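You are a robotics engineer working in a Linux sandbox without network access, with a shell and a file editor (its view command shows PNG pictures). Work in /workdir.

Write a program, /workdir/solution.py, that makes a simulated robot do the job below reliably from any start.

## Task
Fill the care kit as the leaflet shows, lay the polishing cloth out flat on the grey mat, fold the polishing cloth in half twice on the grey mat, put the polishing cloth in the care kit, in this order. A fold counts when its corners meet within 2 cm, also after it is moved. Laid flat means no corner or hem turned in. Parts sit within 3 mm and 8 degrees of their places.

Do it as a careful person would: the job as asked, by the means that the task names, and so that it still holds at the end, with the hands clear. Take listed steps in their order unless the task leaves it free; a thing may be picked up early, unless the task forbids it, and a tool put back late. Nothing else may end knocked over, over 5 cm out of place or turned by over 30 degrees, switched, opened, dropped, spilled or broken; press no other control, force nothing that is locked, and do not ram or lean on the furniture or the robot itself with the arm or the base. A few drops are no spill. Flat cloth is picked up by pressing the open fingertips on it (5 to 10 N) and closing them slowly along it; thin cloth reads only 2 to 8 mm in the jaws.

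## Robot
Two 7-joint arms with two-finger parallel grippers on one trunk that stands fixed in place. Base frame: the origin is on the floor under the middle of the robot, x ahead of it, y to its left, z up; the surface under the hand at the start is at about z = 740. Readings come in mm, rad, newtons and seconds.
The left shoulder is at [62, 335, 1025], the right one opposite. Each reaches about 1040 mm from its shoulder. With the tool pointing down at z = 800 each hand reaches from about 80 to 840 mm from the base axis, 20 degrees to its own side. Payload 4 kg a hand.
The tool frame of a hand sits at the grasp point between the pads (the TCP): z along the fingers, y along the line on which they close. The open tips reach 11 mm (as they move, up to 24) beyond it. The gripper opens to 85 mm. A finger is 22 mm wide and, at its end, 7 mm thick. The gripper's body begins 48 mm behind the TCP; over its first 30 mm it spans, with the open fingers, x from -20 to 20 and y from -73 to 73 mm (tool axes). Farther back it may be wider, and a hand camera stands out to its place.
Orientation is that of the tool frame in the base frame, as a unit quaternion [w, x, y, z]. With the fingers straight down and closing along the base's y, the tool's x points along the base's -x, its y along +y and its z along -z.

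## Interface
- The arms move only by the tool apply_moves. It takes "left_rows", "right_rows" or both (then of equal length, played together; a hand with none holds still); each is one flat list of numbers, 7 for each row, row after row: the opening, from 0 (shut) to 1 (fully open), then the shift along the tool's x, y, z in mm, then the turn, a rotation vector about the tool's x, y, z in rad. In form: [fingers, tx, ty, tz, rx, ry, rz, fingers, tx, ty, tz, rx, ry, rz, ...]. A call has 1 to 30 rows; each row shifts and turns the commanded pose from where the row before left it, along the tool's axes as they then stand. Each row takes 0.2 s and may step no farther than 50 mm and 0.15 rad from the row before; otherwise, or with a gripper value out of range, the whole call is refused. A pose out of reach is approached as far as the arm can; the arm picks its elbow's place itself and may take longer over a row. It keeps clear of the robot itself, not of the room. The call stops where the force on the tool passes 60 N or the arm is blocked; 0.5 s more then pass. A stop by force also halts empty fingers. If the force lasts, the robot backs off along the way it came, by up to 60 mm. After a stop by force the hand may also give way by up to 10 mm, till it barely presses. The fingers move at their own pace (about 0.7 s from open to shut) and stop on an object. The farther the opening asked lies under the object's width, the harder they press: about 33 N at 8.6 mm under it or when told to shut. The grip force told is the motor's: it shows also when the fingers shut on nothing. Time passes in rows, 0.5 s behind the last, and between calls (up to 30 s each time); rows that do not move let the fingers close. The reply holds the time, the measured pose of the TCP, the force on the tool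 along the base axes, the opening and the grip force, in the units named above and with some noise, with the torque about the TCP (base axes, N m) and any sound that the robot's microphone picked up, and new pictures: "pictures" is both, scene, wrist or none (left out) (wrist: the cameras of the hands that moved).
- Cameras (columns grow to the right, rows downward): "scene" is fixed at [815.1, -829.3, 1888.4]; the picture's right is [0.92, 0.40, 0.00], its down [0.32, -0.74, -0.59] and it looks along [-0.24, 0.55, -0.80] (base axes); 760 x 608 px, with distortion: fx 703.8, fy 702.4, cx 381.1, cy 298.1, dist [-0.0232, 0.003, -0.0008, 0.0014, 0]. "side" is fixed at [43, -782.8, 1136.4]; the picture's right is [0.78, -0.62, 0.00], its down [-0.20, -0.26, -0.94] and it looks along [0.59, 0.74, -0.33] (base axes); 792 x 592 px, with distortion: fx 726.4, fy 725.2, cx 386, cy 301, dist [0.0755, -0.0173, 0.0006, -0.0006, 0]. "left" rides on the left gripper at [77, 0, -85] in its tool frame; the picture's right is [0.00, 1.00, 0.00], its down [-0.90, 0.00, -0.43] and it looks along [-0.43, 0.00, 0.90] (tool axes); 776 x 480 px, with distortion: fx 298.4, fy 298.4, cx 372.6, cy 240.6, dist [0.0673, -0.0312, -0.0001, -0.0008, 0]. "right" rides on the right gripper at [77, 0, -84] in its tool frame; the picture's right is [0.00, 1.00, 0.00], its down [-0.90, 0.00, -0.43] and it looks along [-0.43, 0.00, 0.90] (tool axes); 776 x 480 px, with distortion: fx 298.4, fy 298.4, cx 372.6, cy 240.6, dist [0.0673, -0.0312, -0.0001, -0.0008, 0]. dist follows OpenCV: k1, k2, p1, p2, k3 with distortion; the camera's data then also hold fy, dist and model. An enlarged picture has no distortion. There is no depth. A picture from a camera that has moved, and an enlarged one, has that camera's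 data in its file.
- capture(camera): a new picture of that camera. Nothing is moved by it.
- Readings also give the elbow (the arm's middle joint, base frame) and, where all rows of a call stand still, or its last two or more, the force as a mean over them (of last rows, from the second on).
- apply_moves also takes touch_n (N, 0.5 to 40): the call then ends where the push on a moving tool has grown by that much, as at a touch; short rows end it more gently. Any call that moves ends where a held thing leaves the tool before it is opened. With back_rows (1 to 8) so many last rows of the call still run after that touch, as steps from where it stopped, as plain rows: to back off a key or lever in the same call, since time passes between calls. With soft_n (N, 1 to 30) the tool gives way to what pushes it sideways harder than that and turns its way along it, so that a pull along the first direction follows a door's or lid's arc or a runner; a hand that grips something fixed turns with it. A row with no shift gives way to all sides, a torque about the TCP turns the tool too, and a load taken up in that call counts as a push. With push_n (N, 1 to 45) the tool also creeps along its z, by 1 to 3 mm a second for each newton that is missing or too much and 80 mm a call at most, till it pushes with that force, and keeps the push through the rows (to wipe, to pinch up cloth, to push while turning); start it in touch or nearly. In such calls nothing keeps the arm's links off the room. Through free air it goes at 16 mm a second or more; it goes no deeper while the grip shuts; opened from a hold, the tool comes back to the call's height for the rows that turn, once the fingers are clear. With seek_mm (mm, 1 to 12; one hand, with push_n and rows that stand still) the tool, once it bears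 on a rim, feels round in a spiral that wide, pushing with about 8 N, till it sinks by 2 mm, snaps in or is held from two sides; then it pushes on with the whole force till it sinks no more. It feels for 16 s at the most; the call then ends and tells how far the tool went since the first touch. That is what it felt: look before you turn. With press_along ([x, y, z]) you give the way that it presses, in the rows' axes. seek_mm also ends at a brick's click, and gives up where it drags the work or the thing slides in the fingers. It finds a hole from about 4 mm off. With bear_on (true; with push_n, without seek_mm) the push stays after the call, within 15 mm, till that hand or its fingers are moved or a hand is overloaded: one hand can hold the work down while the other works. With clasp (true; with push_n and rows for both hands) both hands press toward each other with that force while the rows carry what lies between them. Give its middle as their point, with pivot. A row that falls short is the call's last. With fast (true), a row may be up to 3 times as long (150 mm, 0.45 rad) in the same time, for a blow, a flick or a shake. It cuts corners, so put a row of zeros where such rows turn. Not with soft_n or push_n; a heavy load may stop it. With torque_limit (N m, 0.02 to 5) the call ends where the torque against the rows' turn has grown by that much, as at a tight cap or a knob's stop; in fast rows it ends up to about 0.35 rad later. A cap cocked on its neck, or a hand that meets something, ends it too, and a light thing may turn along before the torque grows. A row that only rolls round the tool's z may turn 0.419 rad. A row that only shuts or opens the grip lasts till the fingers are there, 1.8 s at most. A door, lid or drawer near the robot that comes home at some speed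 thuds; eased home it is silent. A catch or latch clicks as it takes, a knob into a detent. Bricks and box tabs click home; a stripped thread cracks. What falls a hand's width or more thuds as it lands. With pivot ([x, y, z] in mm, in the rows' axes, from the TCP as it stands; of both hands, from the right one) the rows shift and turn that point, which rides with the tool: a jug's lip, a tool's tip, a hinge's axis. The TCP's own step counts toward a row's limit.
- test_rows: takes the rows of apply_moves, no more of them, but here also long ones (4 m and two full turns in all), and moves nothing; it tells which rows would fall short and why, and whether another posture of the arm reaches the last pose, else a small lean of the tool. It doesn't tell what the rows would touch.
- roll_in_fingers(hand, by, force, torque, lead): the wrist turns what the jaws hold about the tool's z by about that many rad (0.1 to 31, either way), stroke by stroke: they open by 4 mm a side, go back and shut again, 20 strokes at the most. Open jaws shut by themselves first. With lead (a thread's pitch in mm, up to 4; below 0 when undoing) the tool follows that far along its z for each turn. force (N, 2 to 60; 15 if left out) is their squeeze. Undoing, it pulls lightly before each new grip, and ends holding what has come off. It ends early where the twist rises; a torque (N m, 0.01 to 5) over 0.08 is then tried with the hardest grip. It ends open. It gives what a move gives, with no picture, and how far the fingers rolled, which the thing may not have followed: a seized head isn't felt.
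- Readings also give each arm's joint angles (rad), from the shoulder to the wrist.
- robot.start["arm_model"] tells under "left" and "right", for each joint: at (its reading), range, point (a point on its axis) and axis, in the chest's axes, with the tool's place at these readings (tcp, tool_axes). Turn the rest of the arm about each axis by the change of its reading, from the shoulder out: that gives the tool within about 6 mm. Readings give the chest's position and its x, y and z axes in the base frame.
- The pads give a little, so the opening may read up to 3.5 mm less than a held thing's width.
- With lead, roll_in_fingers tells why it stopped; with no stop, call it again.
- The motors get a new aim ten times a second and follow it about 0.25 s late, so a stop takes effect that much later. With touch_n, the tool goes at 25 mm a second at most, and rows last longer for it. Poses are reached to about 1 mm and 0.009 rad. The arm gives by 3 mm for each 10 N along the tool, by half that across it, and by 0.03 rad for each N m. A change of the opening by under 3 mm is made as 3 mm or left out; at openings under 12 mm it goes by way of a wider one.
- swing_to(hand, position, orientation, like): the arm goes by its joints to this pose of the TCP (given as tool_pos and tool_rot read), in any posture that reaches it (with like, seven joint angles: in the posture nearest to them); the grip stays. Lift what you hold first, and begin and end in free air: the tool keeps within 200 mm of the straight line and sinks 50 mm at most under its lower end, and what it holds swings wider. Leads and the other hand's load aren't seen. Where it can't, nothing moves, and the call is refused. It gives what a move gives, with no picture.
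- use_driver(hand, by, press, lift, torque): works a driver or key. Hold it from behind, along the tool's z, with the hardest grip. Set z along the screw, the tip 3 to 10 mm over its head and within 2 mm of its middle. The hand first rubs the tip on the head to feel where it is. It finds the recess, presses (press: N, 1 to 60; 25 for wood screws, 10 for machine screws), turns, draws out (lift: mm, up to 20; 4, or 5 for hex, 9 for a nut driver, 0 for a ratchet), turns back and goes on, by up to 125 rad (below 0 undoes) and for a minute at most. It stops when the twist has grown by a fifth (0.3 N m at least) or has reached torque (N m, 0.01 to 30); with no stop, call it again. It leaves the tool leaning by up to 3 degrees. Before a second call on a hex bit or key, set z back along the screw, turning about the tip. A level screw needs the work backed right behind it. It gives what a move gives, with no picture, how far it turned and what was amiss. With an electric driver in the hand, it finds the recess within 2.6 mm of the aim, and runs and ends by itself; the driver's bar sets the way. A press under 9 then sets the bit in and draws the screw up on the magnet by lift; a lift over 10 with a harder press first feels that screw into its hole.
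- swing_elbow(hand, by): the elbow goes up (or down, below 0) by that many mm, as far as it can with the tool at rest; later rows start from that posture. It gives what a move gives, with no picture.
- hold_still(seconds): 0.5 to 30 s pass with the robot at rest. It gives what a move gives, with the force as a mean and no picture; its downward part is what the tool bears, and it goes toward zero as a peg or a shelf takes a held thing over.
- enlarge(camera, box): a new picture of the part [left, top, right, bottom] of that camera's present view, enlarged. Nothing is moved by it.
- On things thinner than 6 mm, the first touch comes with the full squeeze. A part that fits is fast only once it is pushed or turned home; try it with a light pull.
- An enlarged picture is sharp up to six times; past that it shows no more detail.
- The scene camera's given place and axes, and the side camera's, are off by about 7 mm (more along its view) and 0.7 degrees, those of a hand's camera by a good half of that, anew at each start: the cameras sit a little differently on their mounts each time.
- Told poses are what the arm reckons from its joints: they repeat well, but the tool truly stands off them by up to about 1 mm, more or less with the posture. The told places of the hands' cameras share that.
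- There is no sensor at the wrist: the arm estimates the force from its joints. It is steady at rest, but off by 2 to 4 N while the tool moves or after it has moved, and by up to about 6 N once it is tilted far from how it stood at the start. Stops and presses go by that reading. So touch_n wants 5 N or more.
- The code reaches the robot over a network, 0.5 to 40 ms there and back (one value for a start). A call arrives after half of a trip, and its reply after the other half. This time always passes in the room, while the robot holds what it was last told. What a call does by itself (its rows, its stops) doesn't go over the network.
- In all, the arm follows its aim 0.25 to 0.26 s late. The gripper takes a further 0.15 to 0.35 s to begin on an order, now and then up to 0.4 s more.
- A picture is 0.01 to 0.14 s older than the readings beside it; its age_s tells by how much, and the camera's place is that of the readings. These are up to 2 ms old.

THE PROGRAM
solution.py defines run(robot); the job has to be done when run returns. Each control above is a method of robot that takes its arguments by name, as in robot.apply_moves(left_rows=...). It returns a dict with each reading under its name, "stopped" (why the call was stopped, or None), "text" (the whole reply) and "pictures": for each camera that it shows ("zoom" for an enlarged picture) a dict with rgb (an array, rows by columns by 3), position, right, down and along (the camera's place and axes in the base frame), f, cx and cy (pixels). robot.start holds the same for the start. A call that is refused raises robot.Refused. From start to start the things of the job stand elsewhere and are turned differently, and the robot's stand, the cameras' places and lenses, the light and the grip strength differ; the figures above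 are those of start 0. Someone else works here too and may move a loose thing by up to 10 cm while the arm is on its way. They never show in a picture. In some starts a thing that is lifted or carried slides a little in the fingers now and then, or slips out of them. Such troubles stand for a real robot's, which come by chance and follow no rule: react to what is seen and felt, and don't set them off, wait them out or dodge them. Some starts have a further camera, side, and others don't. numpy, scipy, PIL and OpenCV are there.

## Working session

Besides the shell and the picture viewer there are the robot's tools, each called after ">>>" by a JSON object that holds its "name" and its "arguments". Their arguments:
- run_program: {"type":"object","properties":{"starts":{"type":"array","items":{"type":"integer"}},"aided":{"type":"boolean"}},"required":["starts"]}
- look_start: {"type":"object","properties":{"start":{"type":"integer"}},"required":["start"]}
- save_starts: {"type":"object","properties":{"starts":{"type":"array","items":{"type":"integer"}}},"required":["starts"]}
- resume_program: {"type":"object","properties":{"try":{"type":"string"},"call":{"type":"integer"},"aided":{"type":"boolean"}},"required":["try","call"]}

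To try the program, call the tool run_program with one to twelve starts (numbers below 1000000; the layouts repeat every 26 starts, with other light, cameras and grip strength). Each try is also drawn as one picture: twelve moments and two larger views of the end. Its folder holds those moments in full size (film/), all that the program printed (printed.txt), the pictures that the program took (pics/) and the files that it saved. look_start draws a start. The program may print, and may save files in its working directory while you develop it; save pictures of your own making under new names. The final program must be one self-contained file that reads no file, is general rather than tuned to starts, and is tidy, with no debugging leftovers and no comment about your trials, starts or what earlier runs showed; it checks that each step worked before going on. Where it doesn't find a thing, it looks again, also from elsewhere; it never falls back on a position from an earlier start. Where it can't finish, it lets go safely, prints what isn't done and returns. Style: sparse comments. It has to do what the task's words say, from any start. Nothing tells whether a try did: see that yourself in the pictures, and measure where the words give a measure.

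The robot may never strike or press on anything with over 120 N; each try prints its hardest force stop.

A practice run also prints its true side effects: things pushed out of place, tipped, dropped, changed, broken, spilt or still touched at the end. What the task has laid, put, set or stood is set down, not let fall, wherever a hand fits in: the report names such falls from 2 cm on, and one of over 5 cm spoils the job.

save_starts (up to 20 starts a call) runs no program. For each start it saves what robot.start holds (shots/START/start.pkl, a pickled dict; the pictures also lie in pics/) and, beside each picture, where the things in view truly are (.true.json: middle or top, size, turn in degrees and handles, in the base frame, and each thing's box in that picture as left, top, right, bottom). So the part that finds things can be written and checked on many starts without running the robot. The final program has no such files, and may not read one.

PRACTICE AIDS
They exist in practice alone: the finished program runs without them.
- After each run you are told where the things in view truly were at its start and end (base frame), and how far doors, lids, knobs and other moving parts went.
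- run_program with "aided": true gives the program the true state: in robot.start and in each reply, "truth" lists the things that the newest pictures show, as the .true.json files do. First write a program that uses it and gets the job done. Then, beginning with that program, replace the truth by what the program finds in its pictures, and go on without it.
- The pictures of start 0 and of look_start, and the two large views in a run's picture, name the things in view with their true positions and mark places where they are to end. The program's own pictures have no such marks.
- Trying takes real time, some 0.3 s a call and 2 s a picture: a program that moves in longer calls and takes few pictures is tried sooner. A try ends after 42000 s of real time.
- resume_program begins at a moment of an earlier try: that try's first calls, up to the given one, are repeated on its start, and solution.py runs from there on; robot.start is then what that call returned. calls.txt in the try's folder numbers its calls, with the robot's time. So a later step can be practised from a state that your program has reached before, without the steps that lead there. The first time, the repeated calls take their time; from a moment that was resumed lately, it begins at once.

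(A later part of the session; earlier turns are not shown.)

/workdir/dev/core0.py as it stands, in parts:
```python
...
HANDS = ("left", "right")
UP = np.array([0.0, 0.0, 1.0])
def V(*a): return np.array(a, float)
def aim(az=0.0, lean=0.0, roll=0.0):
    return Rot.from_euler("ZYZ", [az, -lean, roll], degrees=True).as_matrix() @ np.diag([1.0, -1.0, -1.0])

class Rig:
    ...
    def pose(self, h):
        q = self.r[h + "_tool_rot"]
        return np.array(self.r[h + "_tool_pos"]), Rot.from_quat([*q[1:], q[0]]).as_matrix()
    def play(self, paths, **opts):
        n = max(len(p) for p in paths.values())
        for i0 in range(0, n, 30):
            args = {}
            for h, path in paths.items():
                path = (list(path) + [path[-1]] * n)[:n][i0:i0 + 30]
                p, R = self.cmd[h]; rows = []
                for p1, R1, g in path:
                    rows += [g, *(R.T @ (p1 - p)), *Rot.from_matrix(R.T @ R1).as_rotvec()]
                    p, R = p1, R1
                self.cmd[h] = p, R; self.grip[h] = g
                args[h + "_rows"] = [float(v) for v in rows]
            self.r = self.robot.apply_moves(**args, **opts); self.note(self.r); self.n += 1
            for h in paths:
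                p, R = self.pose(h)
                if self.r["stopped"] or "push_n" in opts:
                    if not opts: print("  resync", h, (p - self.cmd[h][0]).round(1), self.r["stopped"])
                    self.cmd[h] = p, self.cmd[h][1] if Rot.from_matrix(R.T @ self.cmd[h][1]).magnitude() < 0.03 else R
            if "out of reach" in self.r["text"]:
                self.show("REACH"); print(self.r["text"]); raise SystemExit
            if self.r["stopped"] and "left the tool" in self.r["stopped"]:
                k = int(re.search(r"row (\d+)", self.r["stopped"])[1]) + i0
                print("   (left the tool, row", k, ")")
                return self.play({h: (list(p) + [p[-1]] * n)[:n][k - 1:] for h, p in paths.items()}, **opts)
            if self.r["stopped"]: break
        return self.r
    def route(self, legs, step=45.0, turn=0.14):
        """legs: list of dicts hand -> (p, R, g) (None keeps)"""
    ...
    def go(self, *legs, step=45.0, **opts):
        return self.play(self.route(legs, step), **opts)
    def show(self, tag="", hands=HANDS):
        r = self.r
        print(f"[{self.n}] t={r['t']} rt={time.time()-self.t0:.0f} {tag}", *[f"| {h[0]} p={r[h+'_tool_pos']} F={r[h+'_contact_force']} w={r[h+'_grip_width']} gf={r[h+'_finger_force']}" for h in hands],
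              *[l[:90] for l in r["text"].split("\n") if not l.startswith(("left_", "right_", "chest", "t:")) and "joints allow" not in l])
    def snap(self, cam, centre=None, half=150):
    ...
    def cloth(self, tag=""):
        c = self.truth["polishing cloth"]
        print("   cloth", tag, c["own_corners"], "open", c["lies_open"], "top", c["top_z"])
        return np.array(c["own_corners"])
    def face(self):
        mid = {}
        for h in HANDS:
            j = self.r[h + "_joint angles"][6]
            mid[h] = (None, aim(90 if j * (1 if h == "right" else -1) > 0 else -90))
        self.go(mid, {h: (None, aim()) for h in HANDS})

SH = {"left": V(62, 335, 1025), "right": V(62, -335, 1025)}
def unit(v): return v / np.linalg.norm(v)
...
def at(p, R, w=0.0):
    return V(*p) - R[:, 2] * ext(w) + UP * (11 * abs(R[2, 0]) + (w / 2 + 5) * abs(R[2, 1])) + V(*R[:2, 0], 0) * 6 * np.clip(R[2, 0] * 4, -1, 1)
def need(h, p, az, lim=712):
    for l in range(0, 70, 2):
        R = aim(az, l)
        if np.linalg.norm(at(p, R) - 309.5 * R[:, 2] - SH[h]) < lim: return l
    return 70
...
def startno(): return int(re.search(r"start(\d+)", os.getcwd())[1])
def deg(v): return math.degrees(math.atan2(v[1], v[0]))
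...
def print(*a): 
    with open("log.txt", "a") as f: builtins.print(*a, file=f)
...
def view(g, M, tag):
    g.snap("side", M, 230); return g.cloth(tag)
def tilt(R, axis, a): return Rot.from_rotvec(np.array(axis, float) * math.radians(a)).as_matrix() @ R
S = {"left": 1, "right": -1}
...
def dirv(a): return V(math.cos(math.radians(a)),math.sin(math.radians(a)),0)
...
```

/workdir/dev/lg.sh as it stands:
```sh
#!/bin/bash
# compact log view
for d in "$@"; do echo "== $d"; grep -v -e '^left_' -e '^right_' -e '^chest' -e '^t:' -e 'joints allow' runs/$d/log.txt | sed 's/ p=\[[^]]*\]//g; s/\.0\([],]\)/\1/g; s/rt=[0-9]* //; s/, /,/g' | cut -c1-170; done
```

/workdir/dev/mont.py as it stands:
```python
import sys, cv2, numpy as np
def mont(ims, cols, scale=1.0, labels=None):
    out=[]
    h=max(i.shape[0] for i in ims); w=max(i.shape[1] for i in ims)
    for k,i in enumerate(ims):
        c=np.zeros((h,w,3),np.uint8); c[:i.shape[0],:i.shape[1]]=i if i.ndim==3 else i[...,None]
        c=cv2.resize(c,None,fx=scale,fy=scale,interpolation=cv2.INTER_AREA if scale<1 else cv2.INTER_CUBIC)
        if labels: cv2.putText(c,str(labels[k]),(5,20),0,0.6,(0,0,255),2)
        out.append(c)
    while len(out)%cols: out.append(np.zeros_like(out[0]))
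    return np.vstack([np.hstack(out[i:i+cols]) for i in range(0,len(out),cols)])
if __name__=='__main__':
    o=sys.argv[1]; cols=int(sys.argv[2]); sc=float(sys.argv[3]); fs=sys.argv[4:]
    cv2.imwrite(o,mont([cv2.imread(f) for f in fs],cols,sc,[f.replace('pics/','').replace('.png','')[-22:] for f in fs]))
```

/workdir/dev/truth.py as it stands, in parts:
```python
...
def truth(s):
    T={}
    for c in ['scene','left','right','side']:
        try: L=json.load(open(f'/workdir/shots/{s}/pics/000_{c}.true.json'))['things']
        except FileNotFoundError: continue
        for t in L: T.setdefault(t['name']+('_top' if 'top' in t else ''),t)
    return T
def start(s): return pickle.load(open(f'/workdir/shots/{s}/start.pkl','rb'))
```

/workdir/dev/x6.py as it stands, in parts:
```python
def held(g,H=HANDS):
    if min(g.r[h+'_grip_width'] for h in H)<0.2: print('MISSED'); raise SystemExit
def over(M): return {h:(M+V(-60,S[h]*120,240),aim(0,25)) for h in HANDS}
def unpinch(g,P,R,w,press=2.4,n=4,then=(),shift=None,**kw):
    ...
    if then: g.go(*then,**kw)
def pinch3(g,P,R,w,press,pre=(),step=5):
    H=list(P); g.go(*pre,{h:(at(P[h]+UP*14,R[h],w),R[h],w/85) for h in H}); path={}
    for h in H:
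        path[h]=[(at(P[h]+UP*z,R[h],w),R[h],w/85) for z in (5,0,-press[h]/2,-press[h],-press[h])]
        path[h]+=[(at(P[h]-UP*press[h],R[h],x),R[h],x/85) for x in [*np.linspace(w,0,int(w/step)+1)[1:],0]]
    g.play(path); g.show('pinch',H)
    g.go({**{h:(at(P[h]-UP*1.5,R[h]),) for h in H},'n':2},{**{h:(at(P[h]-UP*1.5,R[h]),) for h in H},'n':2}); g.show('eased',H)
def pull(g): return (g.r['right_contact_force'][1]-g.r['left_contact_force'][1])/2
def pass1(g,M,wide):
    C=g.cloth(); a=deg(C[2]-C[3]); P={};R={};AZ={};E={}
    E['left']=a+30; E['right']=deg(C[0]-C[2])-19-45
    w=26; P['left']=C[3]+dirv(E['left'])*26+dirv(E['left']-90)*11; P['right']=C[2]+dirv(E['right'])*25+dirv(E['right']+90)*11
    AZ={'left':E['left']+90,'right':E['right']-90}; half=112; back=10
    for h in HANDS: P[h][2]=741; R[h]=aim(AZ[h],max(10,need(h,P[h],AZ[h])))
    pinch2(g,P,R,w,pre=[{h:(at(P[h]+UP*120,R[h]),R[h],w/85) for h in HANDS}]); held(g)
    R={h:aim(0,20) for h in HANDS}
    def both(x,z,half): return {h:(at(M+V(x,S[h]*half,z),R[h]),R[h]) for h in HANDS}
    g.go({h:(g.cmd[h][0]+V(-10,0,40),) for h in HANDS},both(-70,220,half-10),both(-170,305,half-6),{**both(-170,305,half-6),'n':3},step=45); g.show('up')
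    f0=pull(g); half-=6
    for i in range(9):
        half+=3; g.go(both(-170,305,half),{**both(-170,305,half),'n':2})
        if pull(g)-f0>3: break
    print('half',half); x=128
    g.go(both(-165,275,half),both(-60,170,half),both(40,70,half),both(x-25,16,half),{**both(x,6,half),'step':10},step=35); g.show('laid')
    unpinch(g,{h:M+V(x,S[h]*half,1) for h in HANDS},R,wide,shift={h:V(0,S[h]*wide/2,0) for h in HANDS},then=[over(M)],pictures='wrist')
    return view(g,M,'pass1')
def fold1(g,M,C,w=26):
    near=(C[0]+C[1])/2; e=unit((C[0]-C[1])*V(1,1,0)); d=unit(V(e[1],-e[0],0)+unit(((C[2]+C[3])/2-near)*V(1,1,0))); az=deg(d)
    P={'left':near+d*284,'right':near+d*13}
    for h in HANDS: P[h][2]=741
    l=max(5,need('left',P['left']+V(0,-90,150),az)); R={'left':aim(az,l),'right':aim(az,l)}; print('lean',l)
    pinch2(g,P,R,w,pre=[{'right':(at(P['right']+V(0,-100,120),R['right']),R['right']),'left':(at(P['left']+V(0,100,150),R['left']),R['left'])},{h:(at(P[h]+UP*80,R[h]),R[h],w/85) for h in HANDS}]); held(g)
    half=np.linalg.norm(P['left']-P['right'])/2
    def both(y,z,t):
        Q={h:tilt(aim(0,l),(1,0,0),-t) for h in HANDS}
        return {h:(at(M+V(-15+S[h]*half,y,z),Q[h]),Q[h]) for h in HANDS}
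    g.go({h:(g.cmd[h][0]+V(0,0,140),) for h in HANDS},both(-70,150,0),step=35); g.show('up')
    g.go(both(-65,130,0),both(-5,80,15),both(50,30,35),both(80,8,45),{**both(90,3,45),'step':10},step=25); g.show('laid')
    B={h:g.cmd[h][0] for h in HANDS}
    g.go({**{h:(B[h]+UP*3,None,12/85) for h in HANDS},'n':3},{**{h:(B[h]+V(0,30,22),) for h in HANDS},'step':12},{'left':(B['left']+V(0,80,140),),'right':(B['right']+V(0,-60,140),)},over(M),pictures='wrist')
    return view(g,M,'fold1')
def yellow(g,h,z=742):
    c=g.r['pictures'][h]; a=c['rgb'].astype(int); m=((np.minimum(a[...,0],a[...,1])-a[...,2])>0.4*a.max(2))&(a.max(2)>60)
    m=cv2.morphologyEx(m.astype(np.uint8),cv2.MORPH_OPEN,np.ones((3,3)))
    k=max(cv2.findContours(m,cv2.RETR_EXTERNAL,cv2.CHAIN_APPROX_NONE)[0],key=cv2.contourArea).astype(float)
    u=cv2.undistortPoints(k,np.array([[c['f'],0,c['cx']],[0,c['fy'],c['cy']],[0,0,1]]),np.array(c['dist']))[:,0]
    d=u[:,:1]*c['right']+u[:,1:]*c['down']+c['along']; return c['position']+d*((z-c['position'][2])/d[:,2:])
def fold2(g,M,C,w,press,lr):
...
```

>>> {"name": "run_program", "arguments": {"starts": [7,33,59,85,111,137], "aided": true}}

```text
start 7: the program ran to its end; ended at 11 s after 3 calls; force stops 0; side effects: ck cloth is still touched; picture: runs/014_start7/film.png
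truly, at the start (base frame, mm): link tube middle [718.0, 203.0, 769.0], turned 174.0 degrees; cleaner bottle middle [400.0, 178.0, 776.0], turned 180.0 degrees; polish tin middle [541.0, 337.0, 754.0], turned -51.0 degrees; black loupe middle [557.0, 218.0, 757.0], turned 67.0 degrees; polishing cloth middle [546.0, -59.0, 748.0], its own corners [[426.0, -30.0, 741.0], [374.0, -103.0, 742.0], [635.0, -151.0, 741.0], [660.0, 88.0, 742.0]], 44% lying open; grey mat top [565.0, -60.0, 740.0], turned -90.0 degrees; care kit top [507.0, -382.0, 745.0], turned -90.0 degrees; care kit middle [545.0, -382.0, 753.0], turned -90.0 degrees
truly, at the end (base frame, mm): link tube middle [718.0, 203.0, 769.0], turned 174.0 degrees; cleaner bottle middle [400.0, 178.0, 776.0], turned 180.0 degrees; polish tin middle [541.0, 337.0, 754.0], turned -51.0 degrees; black loupe middle [557.0, 218.0, 757.0], turned 67.0 degrees; polishing cloth middle [547.0, -58.0, 747.0], its own corners [[426.0, -30.0, 741.0], [376.0, -101.0, 742.0], [638.0, -136.0, 740.0], [663.0, 77.0, 742.0]], 43% lying open; grey mat top [565.0, -60.0, 740.0], turned -90.0 degrees; care kit top [507.0, -382.0, 745.0], turned -90.0 degrees; care kit leaflet middle [848.0, -254.0, 873.0], turned -87.0 degrees; care kit middle [545.0, -382.0, 753.0], turned -90.0 degrees

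start 33: the program ran to its end; ended at 43 s after 12 calls; force stops 0; side effects: ck cloth is still touched; picture: runs/014_start33/film.png
truly, at the start (base frame, mm): link tube middle [719.0, 203.0, 769.0], turned 174.0 degrees; cleaner bottle middle [400.0, 178.0, 776.0], turned 180.0 degrees; polish tin middle [541.0, 337.0, 754.0], turned -51.0 degrees; black loupe middle [557.0, 218.0, 757.0], turned 67.0 degrees; polishing cloth middle [546.0, -59.0, 748.0], its own corners [[426.0, -30.0, 741.0], [374.0, -103.0, 742.0], [635.0, -151.0, 741.0], [660.0, 88.0, 742.0]], 44% lying open; grey mat top [565.0, -60.0, 740.0], turned -90.0 degrees; care kit top [507.0, -382.0, 745.0], turned -90.0 degrees; care kit middle [545.0, -382.0, 753.0], turned -90.0 degrees; care kit leaflet middle [848.0, -254.0, 873.0], turned -87.0 degrees
truly, at the end (base frame, mm): link tube middle [719.0, 203.0, 769.0], turned 174.0 degrees; cleaner bottle middle [400.0, 178.0, 776.0], turned 180.0 degrees; polish tin middle [541.0, 337.0, 754.0], turned -51.0 degrees; black loupe middle [557.0, 218.0, 757.0], turned 67.0 degrees; polishing cloth middle [570.0, -48.0, 742.0], its own corners [[440.0, 101.0, 741.0], [429.0, -196.0, 741.0], [701.0, -189.0, 742.0], [696.0, 105.0, 741.0]], 90% lying open; grey mat top [565.0, -60.0, 740.0], turned -90.0 degrees; care kit top [507.0, -382.0, 745.0], turned -90.0 degrees; care kit middle [545.0, -382.0, 753.0], turned -90.0 degrees; care kit leaflet middle [848.0, -254.0, 873.0], turned -87.0 degrees

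start 59: the program ran to its end; ended at 93 s after 32 calls; force stops 0; side effects: none; picture: runs/014_start59/film.png
truly, at the start (base frame, mm): link tube middle [719.0, 203.0, 769.0], turned 174.0 degrees; cleaner bottle middle [400.0, 178.0, 776.0], turned 180.0 degrees; polish tin middle [541.0, 337.0, 754.0], turned -51.0 degrees; black loupe middle [557.0, 218.0, 757.0], turned 67.0 degrees; polishing cloth middle [546.0, -59.0, 748.0], its own corners [[426.0, -30.0, 741.0], [374.0, -103.0, 742.0], [635.0, -151.0, 741.0], [660.0, 88.0, 742.0]], 44% lying open; grey mat top [565.0, -60.0, 740.0], turned -90.0 degrees; care kit top [507.0, -382.0, 745.0], turned -90.0 degrees; care kit middle [545.0, -382.0, 753.0], turned -90.0 degrees; care kit leaflet middle [848.0, -254.0, 873.0], turned -87.0 degrees
truly, at the end (base frame, mm): link tube middle [719.0, 203.0, 769.0], turned 174.0 degrees; cleaner bottle middle [400.0, 178.0, 776.0], turned 180.0 degrees; polish tin middle [541.0, 337.0, 754.0], turned -51.0 degrees; black loupe middle [557.0, 218.0, 757.0], turned 67.0 degrees; polishing cloth middle [503.0, -363.0, 757.0], its own corners [[539.0, -240.0, 741.0], [428.0, -241.0, 775.0], [536.0, -325.0, 746.0], [554.0, -336.0, 747.0]], 28% lying open; grey mat top [565.0, -60.0, 740.0], turned -90.0 degrees; care kit top [507.0, -382.0, 745.0], turned -90.0 degrees; care kit middle [545.0, -382.0, 753.0], turned -90.0 degrees; steel clamp nut middle [428.0, -744.0, 755.0], turned -90.0 degrees; tool rest middle [495.0, -766.0, 765.0], turned -90.0 degrees; clamp board middle [462.0, -766.0, 753.0], turned -90.0 degrees; steel clamp nut middle [428.0, -788.0, 755.0], turned -90.0 degrees; care kit leaflet middle [848.0, -254.0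, 873.0], turned -87.0 degrees

start 85: the program ran to its end; ended at 85 s after 34 calls; force stops 0; side effects: none; picture: runs/014_start85/film.png
truly, at the start (base frame, mm): link tube middle [719.0, 203.0, 769.0], turned 174.0 degrees; cleaner bottle middle [400.0, 178.0, 776.0], turned 180.0 degrees; polish tin middle [541.0, 337.0, 754.0], turned -51.0 degrees; black loupe middle [557.0, 218.0, 757.0], turned 67.0 degrees; polishing cloth middle [546.0, -59.0, 748.0], its own corners [[426.0, -30.0, 741.0], [374.0, -103.0, 742.0], [635.0, -151.0, 741.0], [660.0, 88.0, 742.0]], 44% lying open; grey mat top [565.0, -60.0, 740.0], turned -90.0 degrees; care kit top [507.0, -382.0, 745.0], turned -90.0 degrees; care kit middle [545.0, -382.0, 753.0], turned -90.0 degrees; care kit leaflet middle [848.0, -254.0, 873.0], turned -87.0 degrees
truly, at the end (base frame, mm): link tube middle [719.0, 203.0, 769.0], turned 174.0 degrees; cleaner bottle middle [400.0, 178.0, 776.0], turned 180.0 degrees; polish tin middle [541.0, 337.0, 754.0], turned -51.0 degrees; black loupe middle [557.0, 218.0, 757.0], turned 67.0 degrees; polishing cloth middle [516.0, -370.0, 755.0], its own corners [[458.0, -341.0, 746.0], [479.0, -330.0, 748.0], [523.0, -244.0, 775.0], [540.0, -256.0, 775.0]], 26% lying open; grey mat top [565.0, -60.0, 740.0], turned -90.0 degrees; care kit top [507.0, -382.0, 745.0], turned -90.0 degrees; care kit middle [545.0, -382.0, 753.0], turned -90.0 degrees; steel clamp nut middle [428.0, -744.0, 755.0], turned -90.0 degrees; tool rest middle [495.0, -766.0, 765.0], turned -90.0 degrees; clamp board middle [462.0, -766.0, 753.0], turned -90.0 degrees; steel clamp nut middle [428.0, -788.0, 755.0], turned -90.0 degrees; care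 kit leaflet middle [848.0, -254.0, 873.0], turned -87.0 degrees

start 111: the program ran to its end; ended at 94 s after 32 calls; force stops 0; side effects: none; picture: runs/014_start111/film.png
truly, at the start (base frame, mm): link tube middle [719.0, 203.0, 769.0], turned 174.0 degrees; cleaner bottle middle [400.0, 178.0, 776.0], turned 180.0 degrees; polish tin middle [541.0, 337.0, 754.0], turned -51.0 degrees; black loupe middle [557.0, 218.0, 757.0], turned 67.0 degrees; polishing cloth middle [546.0, -59.0, 748.0], its own corners [[426.0, -30.0, 741.0], [374.0, -103.0, 742.0], [635.0, -151.0, 741.0], [660.0, 88.0, 742.0]], 44% lying open; grey mat top [565.0, -60.0, 740.0], turned -90.0 degrees; care kit top [507.0, -382.0, 745.0], turned -90.0 degrees; care kit middle [545.0, -382.0, 753.0], turned -90.0 degrees; care kit leaflet middle [848.0, -254.0, 873.0], turned -87.0 degrees
truly, at the end (base frame, mm): link tube middle [719.0, 203.0, 769.0], turned 174.0 degrees; cleaner bottle middle [400.0, 178.0, 776.0], turned 180.0 degrees; polish tin middle [541.0, 337.0, 754.0], turned -51.0 degrees; black loupe middle [557.0, 218.0, 757.0], turned 67.0 degrees; polishing cloth middle [511.0, -404.0, 753.0], its own corners [[601.0, -350.0, 749.0], [581.0, -346.0, 746.0], [542.0, -346.0, 745.0], [608.0, -386.0, 747.0]], 25% lying open; grey mat top [565.0, -60.0, 740.0], turned -90.0 degrees; care kit top [507.0, -382.0, 745.0], turned -90.0 degrees; care kit middle [545.0, -382.0, 753.0], turned -90.0 degrees; steel clamp nut middle [428.0, -744.0, 755.0], turned -90.0 degrees; tool rest middle [495.0, -766.0, 765.0], turned -90.0 degrees; clamp board middle [462.0, -766.0, 753.0], turned -90.0 degrees; steel clamp nut middle [428.0, -788.0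, 755.0], turned -90.0 degrees; care kit leaflet middle [848.0, -254.0, 873.0], turned -87.0 degrees

start 137: the program ran to its end; ended at 40 s after 13 calls; force stops 0; side effects: ck cloth is still touched; picture: runs/014_start137/film.png
truly, at the start (base frame, mm): link tube middle [719.0, 203.0, 769.0], turned 174.0 degrees; cleaner bottle middle [400.0, 178.0, 776.0], turned 180.0 degrees; polish tin middle [541.0, 337.0, 754.0], turned -51.0 degrees; black loupe middle [557.0, 218.0, 757.0], turned 67.0 degrees; polishing cloth middle [546.0, -59.0, 748.0], its own corners [[426.0, -30.0, 741.0], [374.0, -103.0, 742.0], [635.0, -151.0, 741.0], [660.0, 88.0, 742.0]], 44% lying open; grey mat top [565.0, -60.0, 740.0], turned -90.0 degrees; care kit top [507.0, -382.0, 745.0], turned -90.0 degrees; care kit middle [545.0, -382.0, 753.0], turned -90.0 degrees; care kit leaflet middle [848.0, -254.0, 873.0], turned -87.0 degrees
truly, at the end (base frame, mm): link tube middle [719.0, 203.0, 769.0], turned 174.0 degrees; cleaner bottle middle [400.0, 178.0, 776.0], turned 180.0 degrees; polish tin middle [541.0, 337.0, 754.0], turned -51.0 degrees; black loupe middle [557.0, 218.0, 757.0], turned 67.0 degrees; polishing cloth middle [571.0, -59.0, 742.0], its own corners [[441.0, 93.0, 741.0], [426.0, -202.0, 741.0], [700.0, -206.0, 741.0], [703.0, 77.0, 742.0]], 91% lying open; grey mat top [565.0, -60.0, 740.0], turned -90.0 degrees; care kit top [507.0, -382.0, 745.0], turned -90.0 degrees; care kit middle [545.0, -382.0, 753.0], turned -90.0 degrees; care kit leaflet middle [848.0, -254.0, 873.0], turned -87.0 degrees
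```

```bash
cd /workdir; dev/lg.sh 014_start{7,33,137} | grep -v -e ' up ' -e laid -e unpinched -e 0.44; dev/lg.sh 014_start{59,85,111} | grep -v -e ' up ' -e laid -e unpinched -e 0.44 -e ' pinch' -e half; python3 dev/mont.py view/a.png 5 0.44 $(for s in 59 85 111; do ls runs/014_start$s/pics/*zoom.png | tail -5; done)
```

```text
== 014_start7
(-1,(64,70),('low',50,16))
[3] t=11.3 pinch | l F=[-0.1,-0.8,3.8] w=2.0 gf=40.7 | r F=[-0.1,-0.8,4.5] w=0.0 gf=23.6
MISSED
== 014_start33
(1,(64,70),('hang',50,16))
[3] t=16.9 pinch | l F=[-0.2,-1.1,4.1] w=2.0 gf=36.8 | r F=[0.6,-1.6,5.8] w=1.5 gf=36.7
half 112
   cloth pass1 [[425,92,741],[421,-200,741],[715,-186,742],[709,105,741]] open 0.97 top 749.0
[12] t=43.4 pinch | l F=[0.6,-1.5,5.8] w=1.5 gf=36.7 | r F=[0.9,0.7,5.7] w=0.0 gf=29.4
MISSED
== 014_start137
(1,(50,70),('low',30,10))
[3] t=11.5 pinch | l F=[0.8,-0.6,3.2] w=1.7 gf=42.0 | r F=[-0.2,-0.1,6.6] w=1.7 gf=41.7
half 115
   cloth pass1 [[429,93,741],[416,-201,741],[711,-197,741],[714,66,741]] open 0.94 top 752.0
[13] t=40.3 pinch | l F=[-0.6,0.1,4.4] w=1.7 gf=42.0 | r F=[1.1,1.3,5.6] w=0.0 gf=34.0
MISSED
== 014_start59
(-1,(84,70),('hang',40,12))
   cloth pass1 [[429,92,741],[419,-203,741],[711,-197,743],[711,94,744]] open 0.95 top 750.0
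  resync left [52.3 -0.2 39.7] stopped in row 10 (right hand): the held thing left the tool; the commanded pose is now the measured one
  resync right [52.7 -0.3 38.8] stopped in row 10 (right hand): the held thing left the tool; the commanded pose is now the measured one
   (left the tool,row 10 )
   cloth fold1 [[667,106,741],[714,-185,741],[715,-171,744],[657,114,746]] open 0.45 top 764.0
[19] t=61.1 gather | r F=[0.2,1.1,1.3] w=6.7 gf=13.6
   cloth hang [[675,16,741],[678,29,743],[687,25,768],[655,84,760]] open 0.1 top 897.0
   cloth fold2 [[665,17,741],[670,3,741],[681,-22,741],[691,-17,747]] open 0.26 top 774.0
outline [ 543. -155.  744.] [702.  16. 744.]
[26] t=78.3 gather | r F=[-1.6,-1.1,1.3] w=2.0 gf=44.1
   cloth hang [[546,-207,741],[454,-222,741],[540,-286,792],[566,-275,849]] open 0.13 top 955.0
   cloth kit [[539,-240,741],[428,-241,775],[536,-325,746],[554,-336,747]] open 0.28 top 786.0
== 014_start85
(1,(84,70),('low',40,12))
   cloth pass1 [[427,100,741],[417,-195,741],[714,-185,742],[707,106,743]] open 0.97 top 751.0
   cloth fold1 [[434,78,741],[438,-219,741],[449,-211,741],[451,85,741]] open 0.5 top 752.0
[21] t=57.1 gather | r F=[1.5,1.2,1.1] w=7.6 gf=7.5
   cloth hang [[471,76,759],[449,-2,750],[519,-80,741],[471,47,741]] open 0.17 top 903.0
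   cloth fold2 [[421,-31,747],[448,-37,741],[519,-86,740],[520,53,741]] open 0.29 top 781.0
outline [ 423. -162.  744.] [590.  46. 744.]
[28] t=73.9 gather | r F=[1.2,0.8,1.6] w=2.3 gf=22.9
   cloth hang [[423,-237,741],[444,-214,741],[513,-101,741],[522,-108,742]] open 0.23 top 827.0
   cloth kit [[458,-341,746],[479,-330,748],[523,-244,775],[540,-256,775]] open 0.26 top 777.0
== 014_start111
(-1,(64,55),('low',60,25))
   cloth pass1 [[430,94,741],[424,-200,741],[715,-191,742],[715,100,742]] open 0.96 top 749.0
   cloth fold1 [[669,84,741],[663,-213,741],[678,-201,744],[670,92,742]] open 0.51 top 757.0
[19] t=62.9 gather | r F=[2,-0.7,1.9] w=2.0 gf=42.1
   cloth hang [[673,42,748],[650,22,749],[673,12,773],[675,38,764]] open 0.1 top 910.0
   cloth fold2 [[677,5,744],[655,2,741],[684,-40,741],[685,-14,742]] open 0.26 top 775.0
outline [ 528. -151.  744.] [680.  14. 744.]
[26] t=81.5 gather | r F=[0.3,-2,1.8] w=6.4 gf=14.7
   cloth hang [[580,-234,741],[564,-220,741],[565,-240,741],[586,-252,755]] open 0.14 top 840.0
   cloth kit [[601,-350,749],[581,-346,746],[542,-346,745],[608,-386,747]] open 0.25 top 785.0
```

View /workdir/view/a.png

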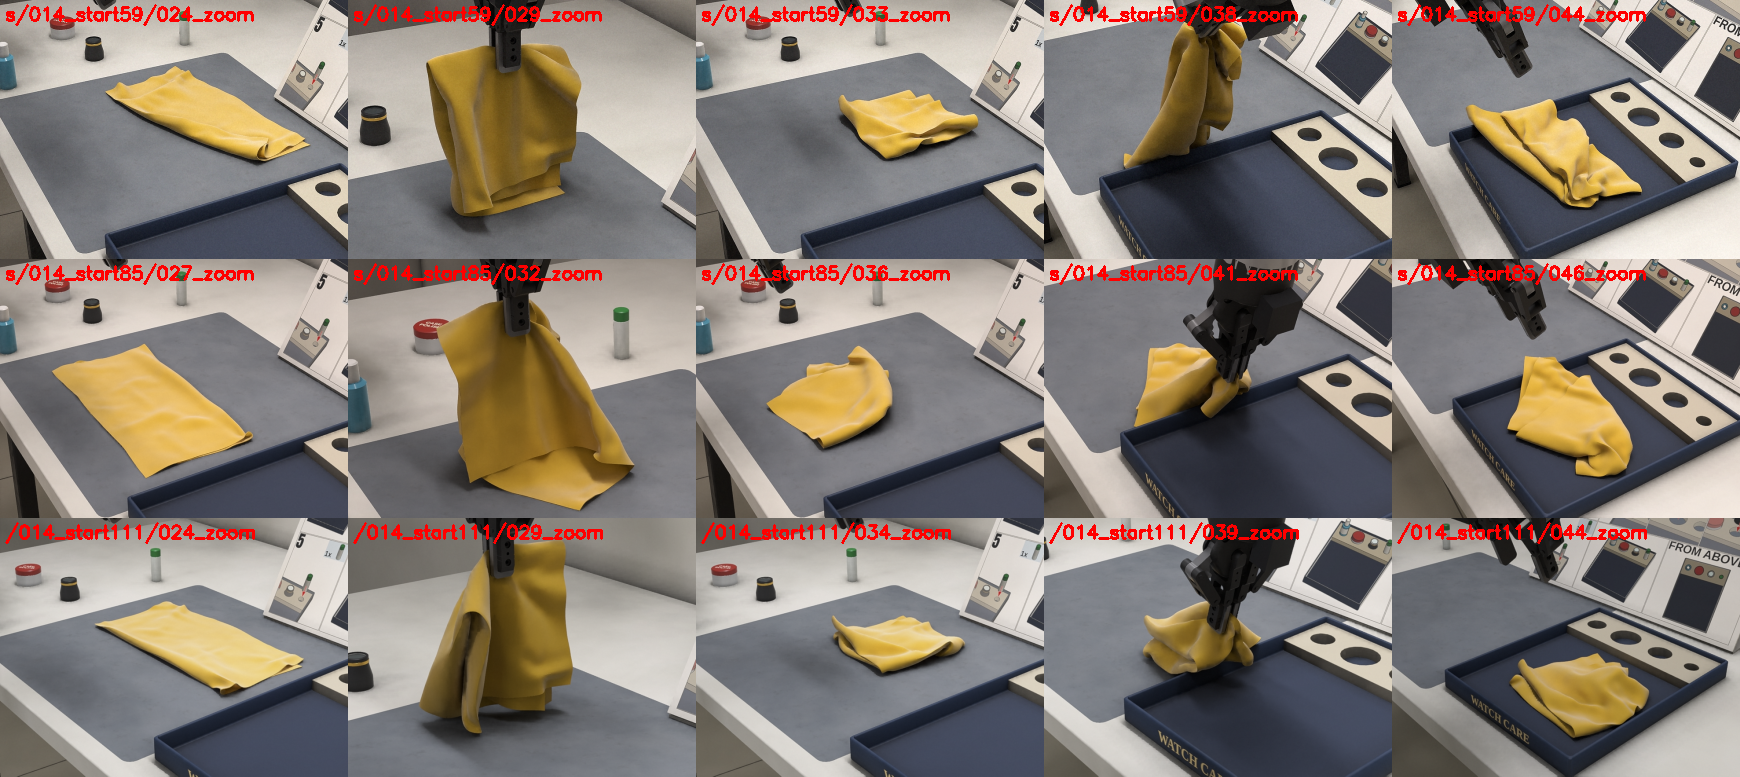

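```bash
cd /workdir; python3 - <<'E'
s=open('dev/core0.py').read()
s=s.replace('''                self.show("REACH"); print(self.r["text"]); raise SystemExit
''','''                l = [l for l in self.r["text"].split("\\n") if "out of reach" in l]; print("REACH", l[0][:6], l[0][l[0].index("row"):], [self.r[h + "_tool_pos"] for h in paths])
                k = int(re.search(r"row (\\d+)", l[0])[1]) + i0
                for h in paths: self.cmd[h] = self.pose(h)
                self.bad = getattr(self, "bad", 0) + 1
                if self.bad > 8: raise SystemExit
                if k >= n: return self.r
                rest = {h: (list(p) + [p[-1]] * n)[:n][k:] for h, p in paths.items()}
                lead = self.route([{h: p[0] for h, p in rest.items()}])
                return self.play({h: lead[h] + rest[h][1:] for h in rest}, **opts)
''')
s=s.replace('''print("   (left the tool, row", k, ")")''','''print("   (left the tool, row", k, ")", [(self.r[h + "_tool_pos"], self.r[h + "_grip_width"]) for h in paths])''')
s=s.replace('''if not opts: print("  resync", h, (p - self.cmd[h][0]).round(1), self.r["stopped"])''','''if not opts and "left the tool" not in self.r["stopped"]: print("  resync", h, (p - self.cmd[h][0]).round(1), self.r["stopped"])''')
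s=s.replace('''                return self.play({h: (list(p) + [p[-1]] * n)[:n][k - 1:] for h, p in paths.items()}, **opts)''','''                rest = {h: (list(p) + [p[-1]] * n)[:n][k - 1:] for h, p in paths.items()}
                lead = self.route([{h: p[0] for h, p in rest.items()}])
                return self.play({h: lead[h] + rest[h][1:] for h in rest}, **opts)''')
open('dev/core0.py','w').write(s)
s=open('dev/x6.py').read()
head=s[:s.index('def pinch3')]
new='''
def pull(g): return (g.r['right_contact_force'][1]-g.r['left_contact_force'][1])/2
def gather(g,P,R,w,press=3.2,pre=(),tries=2):
    H=list(P); g.go(*pre,{h:(at(P[h]+UP*14,R[h],w),R[h],w/85) for h in H}); path={}
    for h in H:
        path[h]=[(at(P[h]+UP*z,R[h],w),R[h],w/85) for z in (5,0,-press,-press)]
        path[h]+=[(at(P[h]-UP*press,R[h],x),R[h],x/85) for x in np.linspace(w,13,int((w-13)/6)+1)[1:]]
        path[h]+=[(at(P[h]-UP*press*.6,R[h],0),R[h],0)]*2
    g.play(path); g.show('gather',H)
    miss=[h for h in H if g.r[h+'_grip_width']<0.3]
    if miss and tries: gather(g,{h:P[h] for h in miss},R,w+8,press,pre=[{h:(at(P[h]+UP*14,R[h]),) for h in miss}],tries=tries-1)
def pass1(g,M,w):
    C=g.cloth(); a=deg(C[2]-C[3]); P={};R={};AZ={};E={}
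    E['left']=a+30; E['right']=deg(C[0]-C[2])-19-45
    P['left']=C[3]+dirv(E['left'])*(w/2+13)+dirv(E['left']-90)*12; P['right']=C[2]+dirv(E['right'])*(w/2+12)+dirv(E['right']+90)*12
    AZ={'left':E['left']+90,'right':E['right']-90}; half=138-w
    for h in HANDS: P[h][2]=741; R[h]=aim(AZ[h],max(10,need(h,P[h],AZ[h])))
    gather(g,P,R,w,pre=[{h:(at(P[h]+UP*120,R[h]),R[h],w/85) for h in HANDS}]); held(g)
    R={h:aim(0,20) for h in HANDS}
    def both(x,z,half): return {h:(at(M+V(x,S[h]*half,z),R[h]),R[h]) for h in HANDS}
    g.go({h:(g.cmd[h][0]+V(-10,0,40),) for h in HANDS},both(-70,220,half-10),both(-170,305,half-6),{**both(-170,305,half-6),'n':3},step=45)
    f0=pull(g); half-=6
    for i in range(9):
        half+=3; g.go(both(-170,305,half),{**both(-170,305,half),'n':2})
        if pull(g)-f0>3: break
    print('half',half); x=120
    g.go(both(-165,275,half),both(-60,170,half),both(40,70,half),both(x-25,16,half),{**both(x,6,half),'step':10},step=35)
    R={h:aim(0,max(20,need(h,M+V(x,S[h]*(half+25),0),0))) for h in HANDS}; wide=w+12
    unpinch(g,{h:M+V(x,S[h]*half,1) for h in HANDS},R,wide,n=5,shift={h:V(0,S[h]*wide/2,0) for h in HANDS},then=[over(M)],pictures='wrist')
    return view(g,M,'pass1')
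def tug(g,M,C):
    P={'left':C[3]+V(-9,-11,0),'right':C[2]+V(-9,11,0)}; lack=max(0,302-np.linalg.norm(C[2]-C[3]))
    for h in HANDS: P[h][2]=741
    R={h:aim(0,max(12,need(h,P[h]+V(15,0,0),0))) for h in HANDS}
    def both(d,z): return {h:(at(P[h]+V(12*d,S[h]*lack/2*d,z),R[h]),R[h],0) for h in HANDS}
    g.go(both(0,25),{**both(0,-1.8),'step':9},both(0,-1.8),{**both(1,-1.8),'n':5},both(1,-1.8)); g.show('tug')
    g.go({**both(1,20),'step':10},over(M),pictures='wrist'); return view(g,M,'tug')
def fold1(g,M,C,w=36):
    near,far=(C[0]+C[1])/2,(C[2]+C[3])/2; d=unit((far-near)*V(1,1,0)); az=deg(d)
    P={'left':far-d*7,'right':near+d*13}
    for h in HANDS: P[h][2]=741
    l=max(5,need('left',P['left']+V(0,-110,150),az)); R={'left':aim(az,l),'right':aim(az,5)}; LL={'left':l,'right':5}; print('lean',l)
    gather(g,P,R,w,pre=[{'right':(at(P['right']+V(0,-100,120),R['right']),R['right']),'left':(at(P['left']+V(0,100,150),R['left']),R['left'])},{h:(at(P[h]+UP*80,R[h]),R[h],w/85) for h in HANDS}]); held(g)
    half=np.linalg.norm(P['left']-P['right'])/2
    def both(y,z,t):
        Q={h:tilt(aim(0,LL[h]),(1,0,0),-t) for h in HANDS}
        return {h:(at(M+V(-20+S[h]*half,y,z),Q[h]),Q[h]) for h in HANDS}
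    g.go({h:(g.cmd[h][0]+V(0,0,135),) for h in HANDS},both(-110,148,0),step=35)
    g.go(both(-110,140,0),both(-55,108,8),both(5,58,25),both(60,10,45),{**both(75,3,45),'step':10},step=25); g.show('laid')
    B={h:g.cmd[h][0] for h in HANDS}
    g.go({**{h:(B[h]+UP*3,None,12/85) for h in HANDS},'n':3},{**{h:(B[h]+V(0,36,16),) for h in HANDS},'step':12},{'left':(B['left']+V(0,80,140),),'right':(B['right']+V(0,-60,140),)},over(M),pictures='wrist')
    return view(g,M,'fold1')
def sides(az,t,lr): return {h:tilt(aim(az-90*S[h],lr if h=='right' else 48-lr),(math.sin(math.radians(az)),-math.cos(math.radians(az)),0),t) for h in HANDS}
def dist(h,p,R): return np.linalg.norm(at(p,R)-309.5*R[:,2]-SH[h])
def maxtilt(c,half,lr):
    return next((t for t in range(45,0,-5) if all(dist(h,c+V(0,S[h]*half,0),Q)>285 for h,Q in sides(0,t,lr).items())),0)
def mintilt(c,half,lr):
    return next((t for t in range(0,60,5) if all(dist(h,c+V(0,S[h]*half,0),Q)<705 for h,Q in sides(0,t,lr).items())),60)
def laydown(g,end,half,L,lr,tag,lift):
    t1=maxtilt(end+V(-35,0,15),half,lr); t0=mintilt(end+V(L+45,0,L+20),half,lr); print('tilts',t0,t1)
    def both(s,z,t): return {h:(at(end+V(s,S[h]*half,z),Q),Q) for h,Q in sides(0,t0+(t1-t0)*t,lr).items()}
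    g.go(*lift,both(L+45,L+45 if tag=='kit' else L+22,0),step=35); g.show('up')
    g.snap('side',end+V(L+30,0,80),170); g.cloth('hang')
    g.go(both(L+45,L+10,0),both(L-8,L-22,.2),both(62,52,.6),both(15,11,1),{**both(0,5,1),'step':10},step=25); g.show('laid')
    B={h:g.cmd[h][0] for h in HANDS}
    g.go({**{h:(B[h]+UP*4,None,14/85) for h in HANDS},'n':3},{**{h:(B[h]+V(-36,0,20),) for h in HANDS},'step':12},{h:(B[h]+V(-10,S[h]*25,140),) for h in HANDS})
    return t1
def fold2(g,M,C,w,lr):
    far,near=(C[2]+C[3])/2,(C[0]+C[1])/2; d=unit((far-near)*V(1,1,0)); az=deg(d); n=V(-d[1],d[0],0)
    mid=(far+near)/2; P={'right':mid+n*8,'left':mid+n*134}
    for h in HANDS: P[h][2]=742
    R=sides(az,0,lr)
    gather(g,P,R,w,pre=[{h:(at(P[h]+UP*80,R[h]),R[h],w/85) for h in HANDS}]); held(g)
    half=np.linalg.norm(P['left']-P['right'])/2; end=M+V(-40,0,0)
    t=laydown(g,end,half,150-w/2,lr,'mat',[{h:(g.cmd[h][0]+V(0,0,150-w/2),) for h in HANDS}])
    g.go({'left':(M+V(-60,300,240),aim(0,25)),'right':(M+V(-80,0,200),aim(0,25))},pictures='wrist')
    return view(g,M,'fold2'),end,half,t
def transfer(g,M,end,half,t,wf,lr,mode):
    K=M+V(-58,-322,5); apex=end+V(-wf/2+2,0,0); R=sides(0,0,lr)
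    if mode[0]=='top':
        w=mode[1]; P={h:apex+V(9+w/2,S[h]*half,4) for h in HANDS}
        gather(g,P,R,w,press=4.5,pre=[{h:(at(P[h]+V(0,S[h]*30,120),R[h]),R[h],w/85) for h in HANDS},{h:(at(P[h]+UP*45,R[h],w),) for h in HANDS}],tries=0); L=150-9-w
    else:
        w=mode[1]; t=min(t,mode[2]); Q=sides(0,t,lr); c=math.cos(math.radians(t))
        def low(x,z,w): return {h:(at(apex+V(x+c*w/2,S[h]*half,z),Q[h],w),Q[h],w/85) for h in HANDS}
        g.go({h:(at(apex+V(0,S[h]*(half+30),120),Q[h]),Q[h],w/85) for h in HANDS},low(-18,40,w),{**low(-18,0,w),'step':10},{**low(12,0,w),'step':8},{**low(18,0,12),'n':5},{**low(18,1,0),'n':1},low(18,1,0)); g.show('scoop'); L=150-22
    held(g); g.snap('side',apex+V(40,0,10),110)
    laydown(g,K+V(-48,0,0),half,L,lr,'kit',[{h:(g.cmd[h][0]+V(50,0,L+45),) for h in HANDS}])
    g.go({'left':(M+V(-60,100,280),aim(0,25)),'right':(K+V(-20,0,200),aim(0,25))},pictures='wrist'); view(g,K,'kit')
VAR={7:(34,50,22,('top',50)),19:(38,62,22,('scoop',36,40)),1:(34,62,22,('top',60)),14:(38,50,14,('scoop',44,25)),
     0:(34,56,14,('top',44)),11:(38,56,22,('scoop',44,45)),15:(34,44,22,('top',56)),4:(38,50,22,('scoop',36,45))}
def run(robot):
    g=Rig(robot); g.cams=robot.start['pictures']; M=V(*g.truth['grey mat_top']['top']); v=VAR[startno()%26]; print(v)
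    g.face()
    C=pass1(g,M,v[0])
    C=tug(g,M,C)
    C=fold1(g,M,C)
    C,end,half,t=fold2(g,M,C,v[1],v[2])
    transfer(g,M,end,half,t,v[1],v[2],v[3])
'''
open('dev/x9.py','w').write(head+new)
E
cat dev/core0.py dev/x9.py > solution.py; python3 -c "import ast;ast.parse(open('solution.py').read())"
```

```text
(no output)
```

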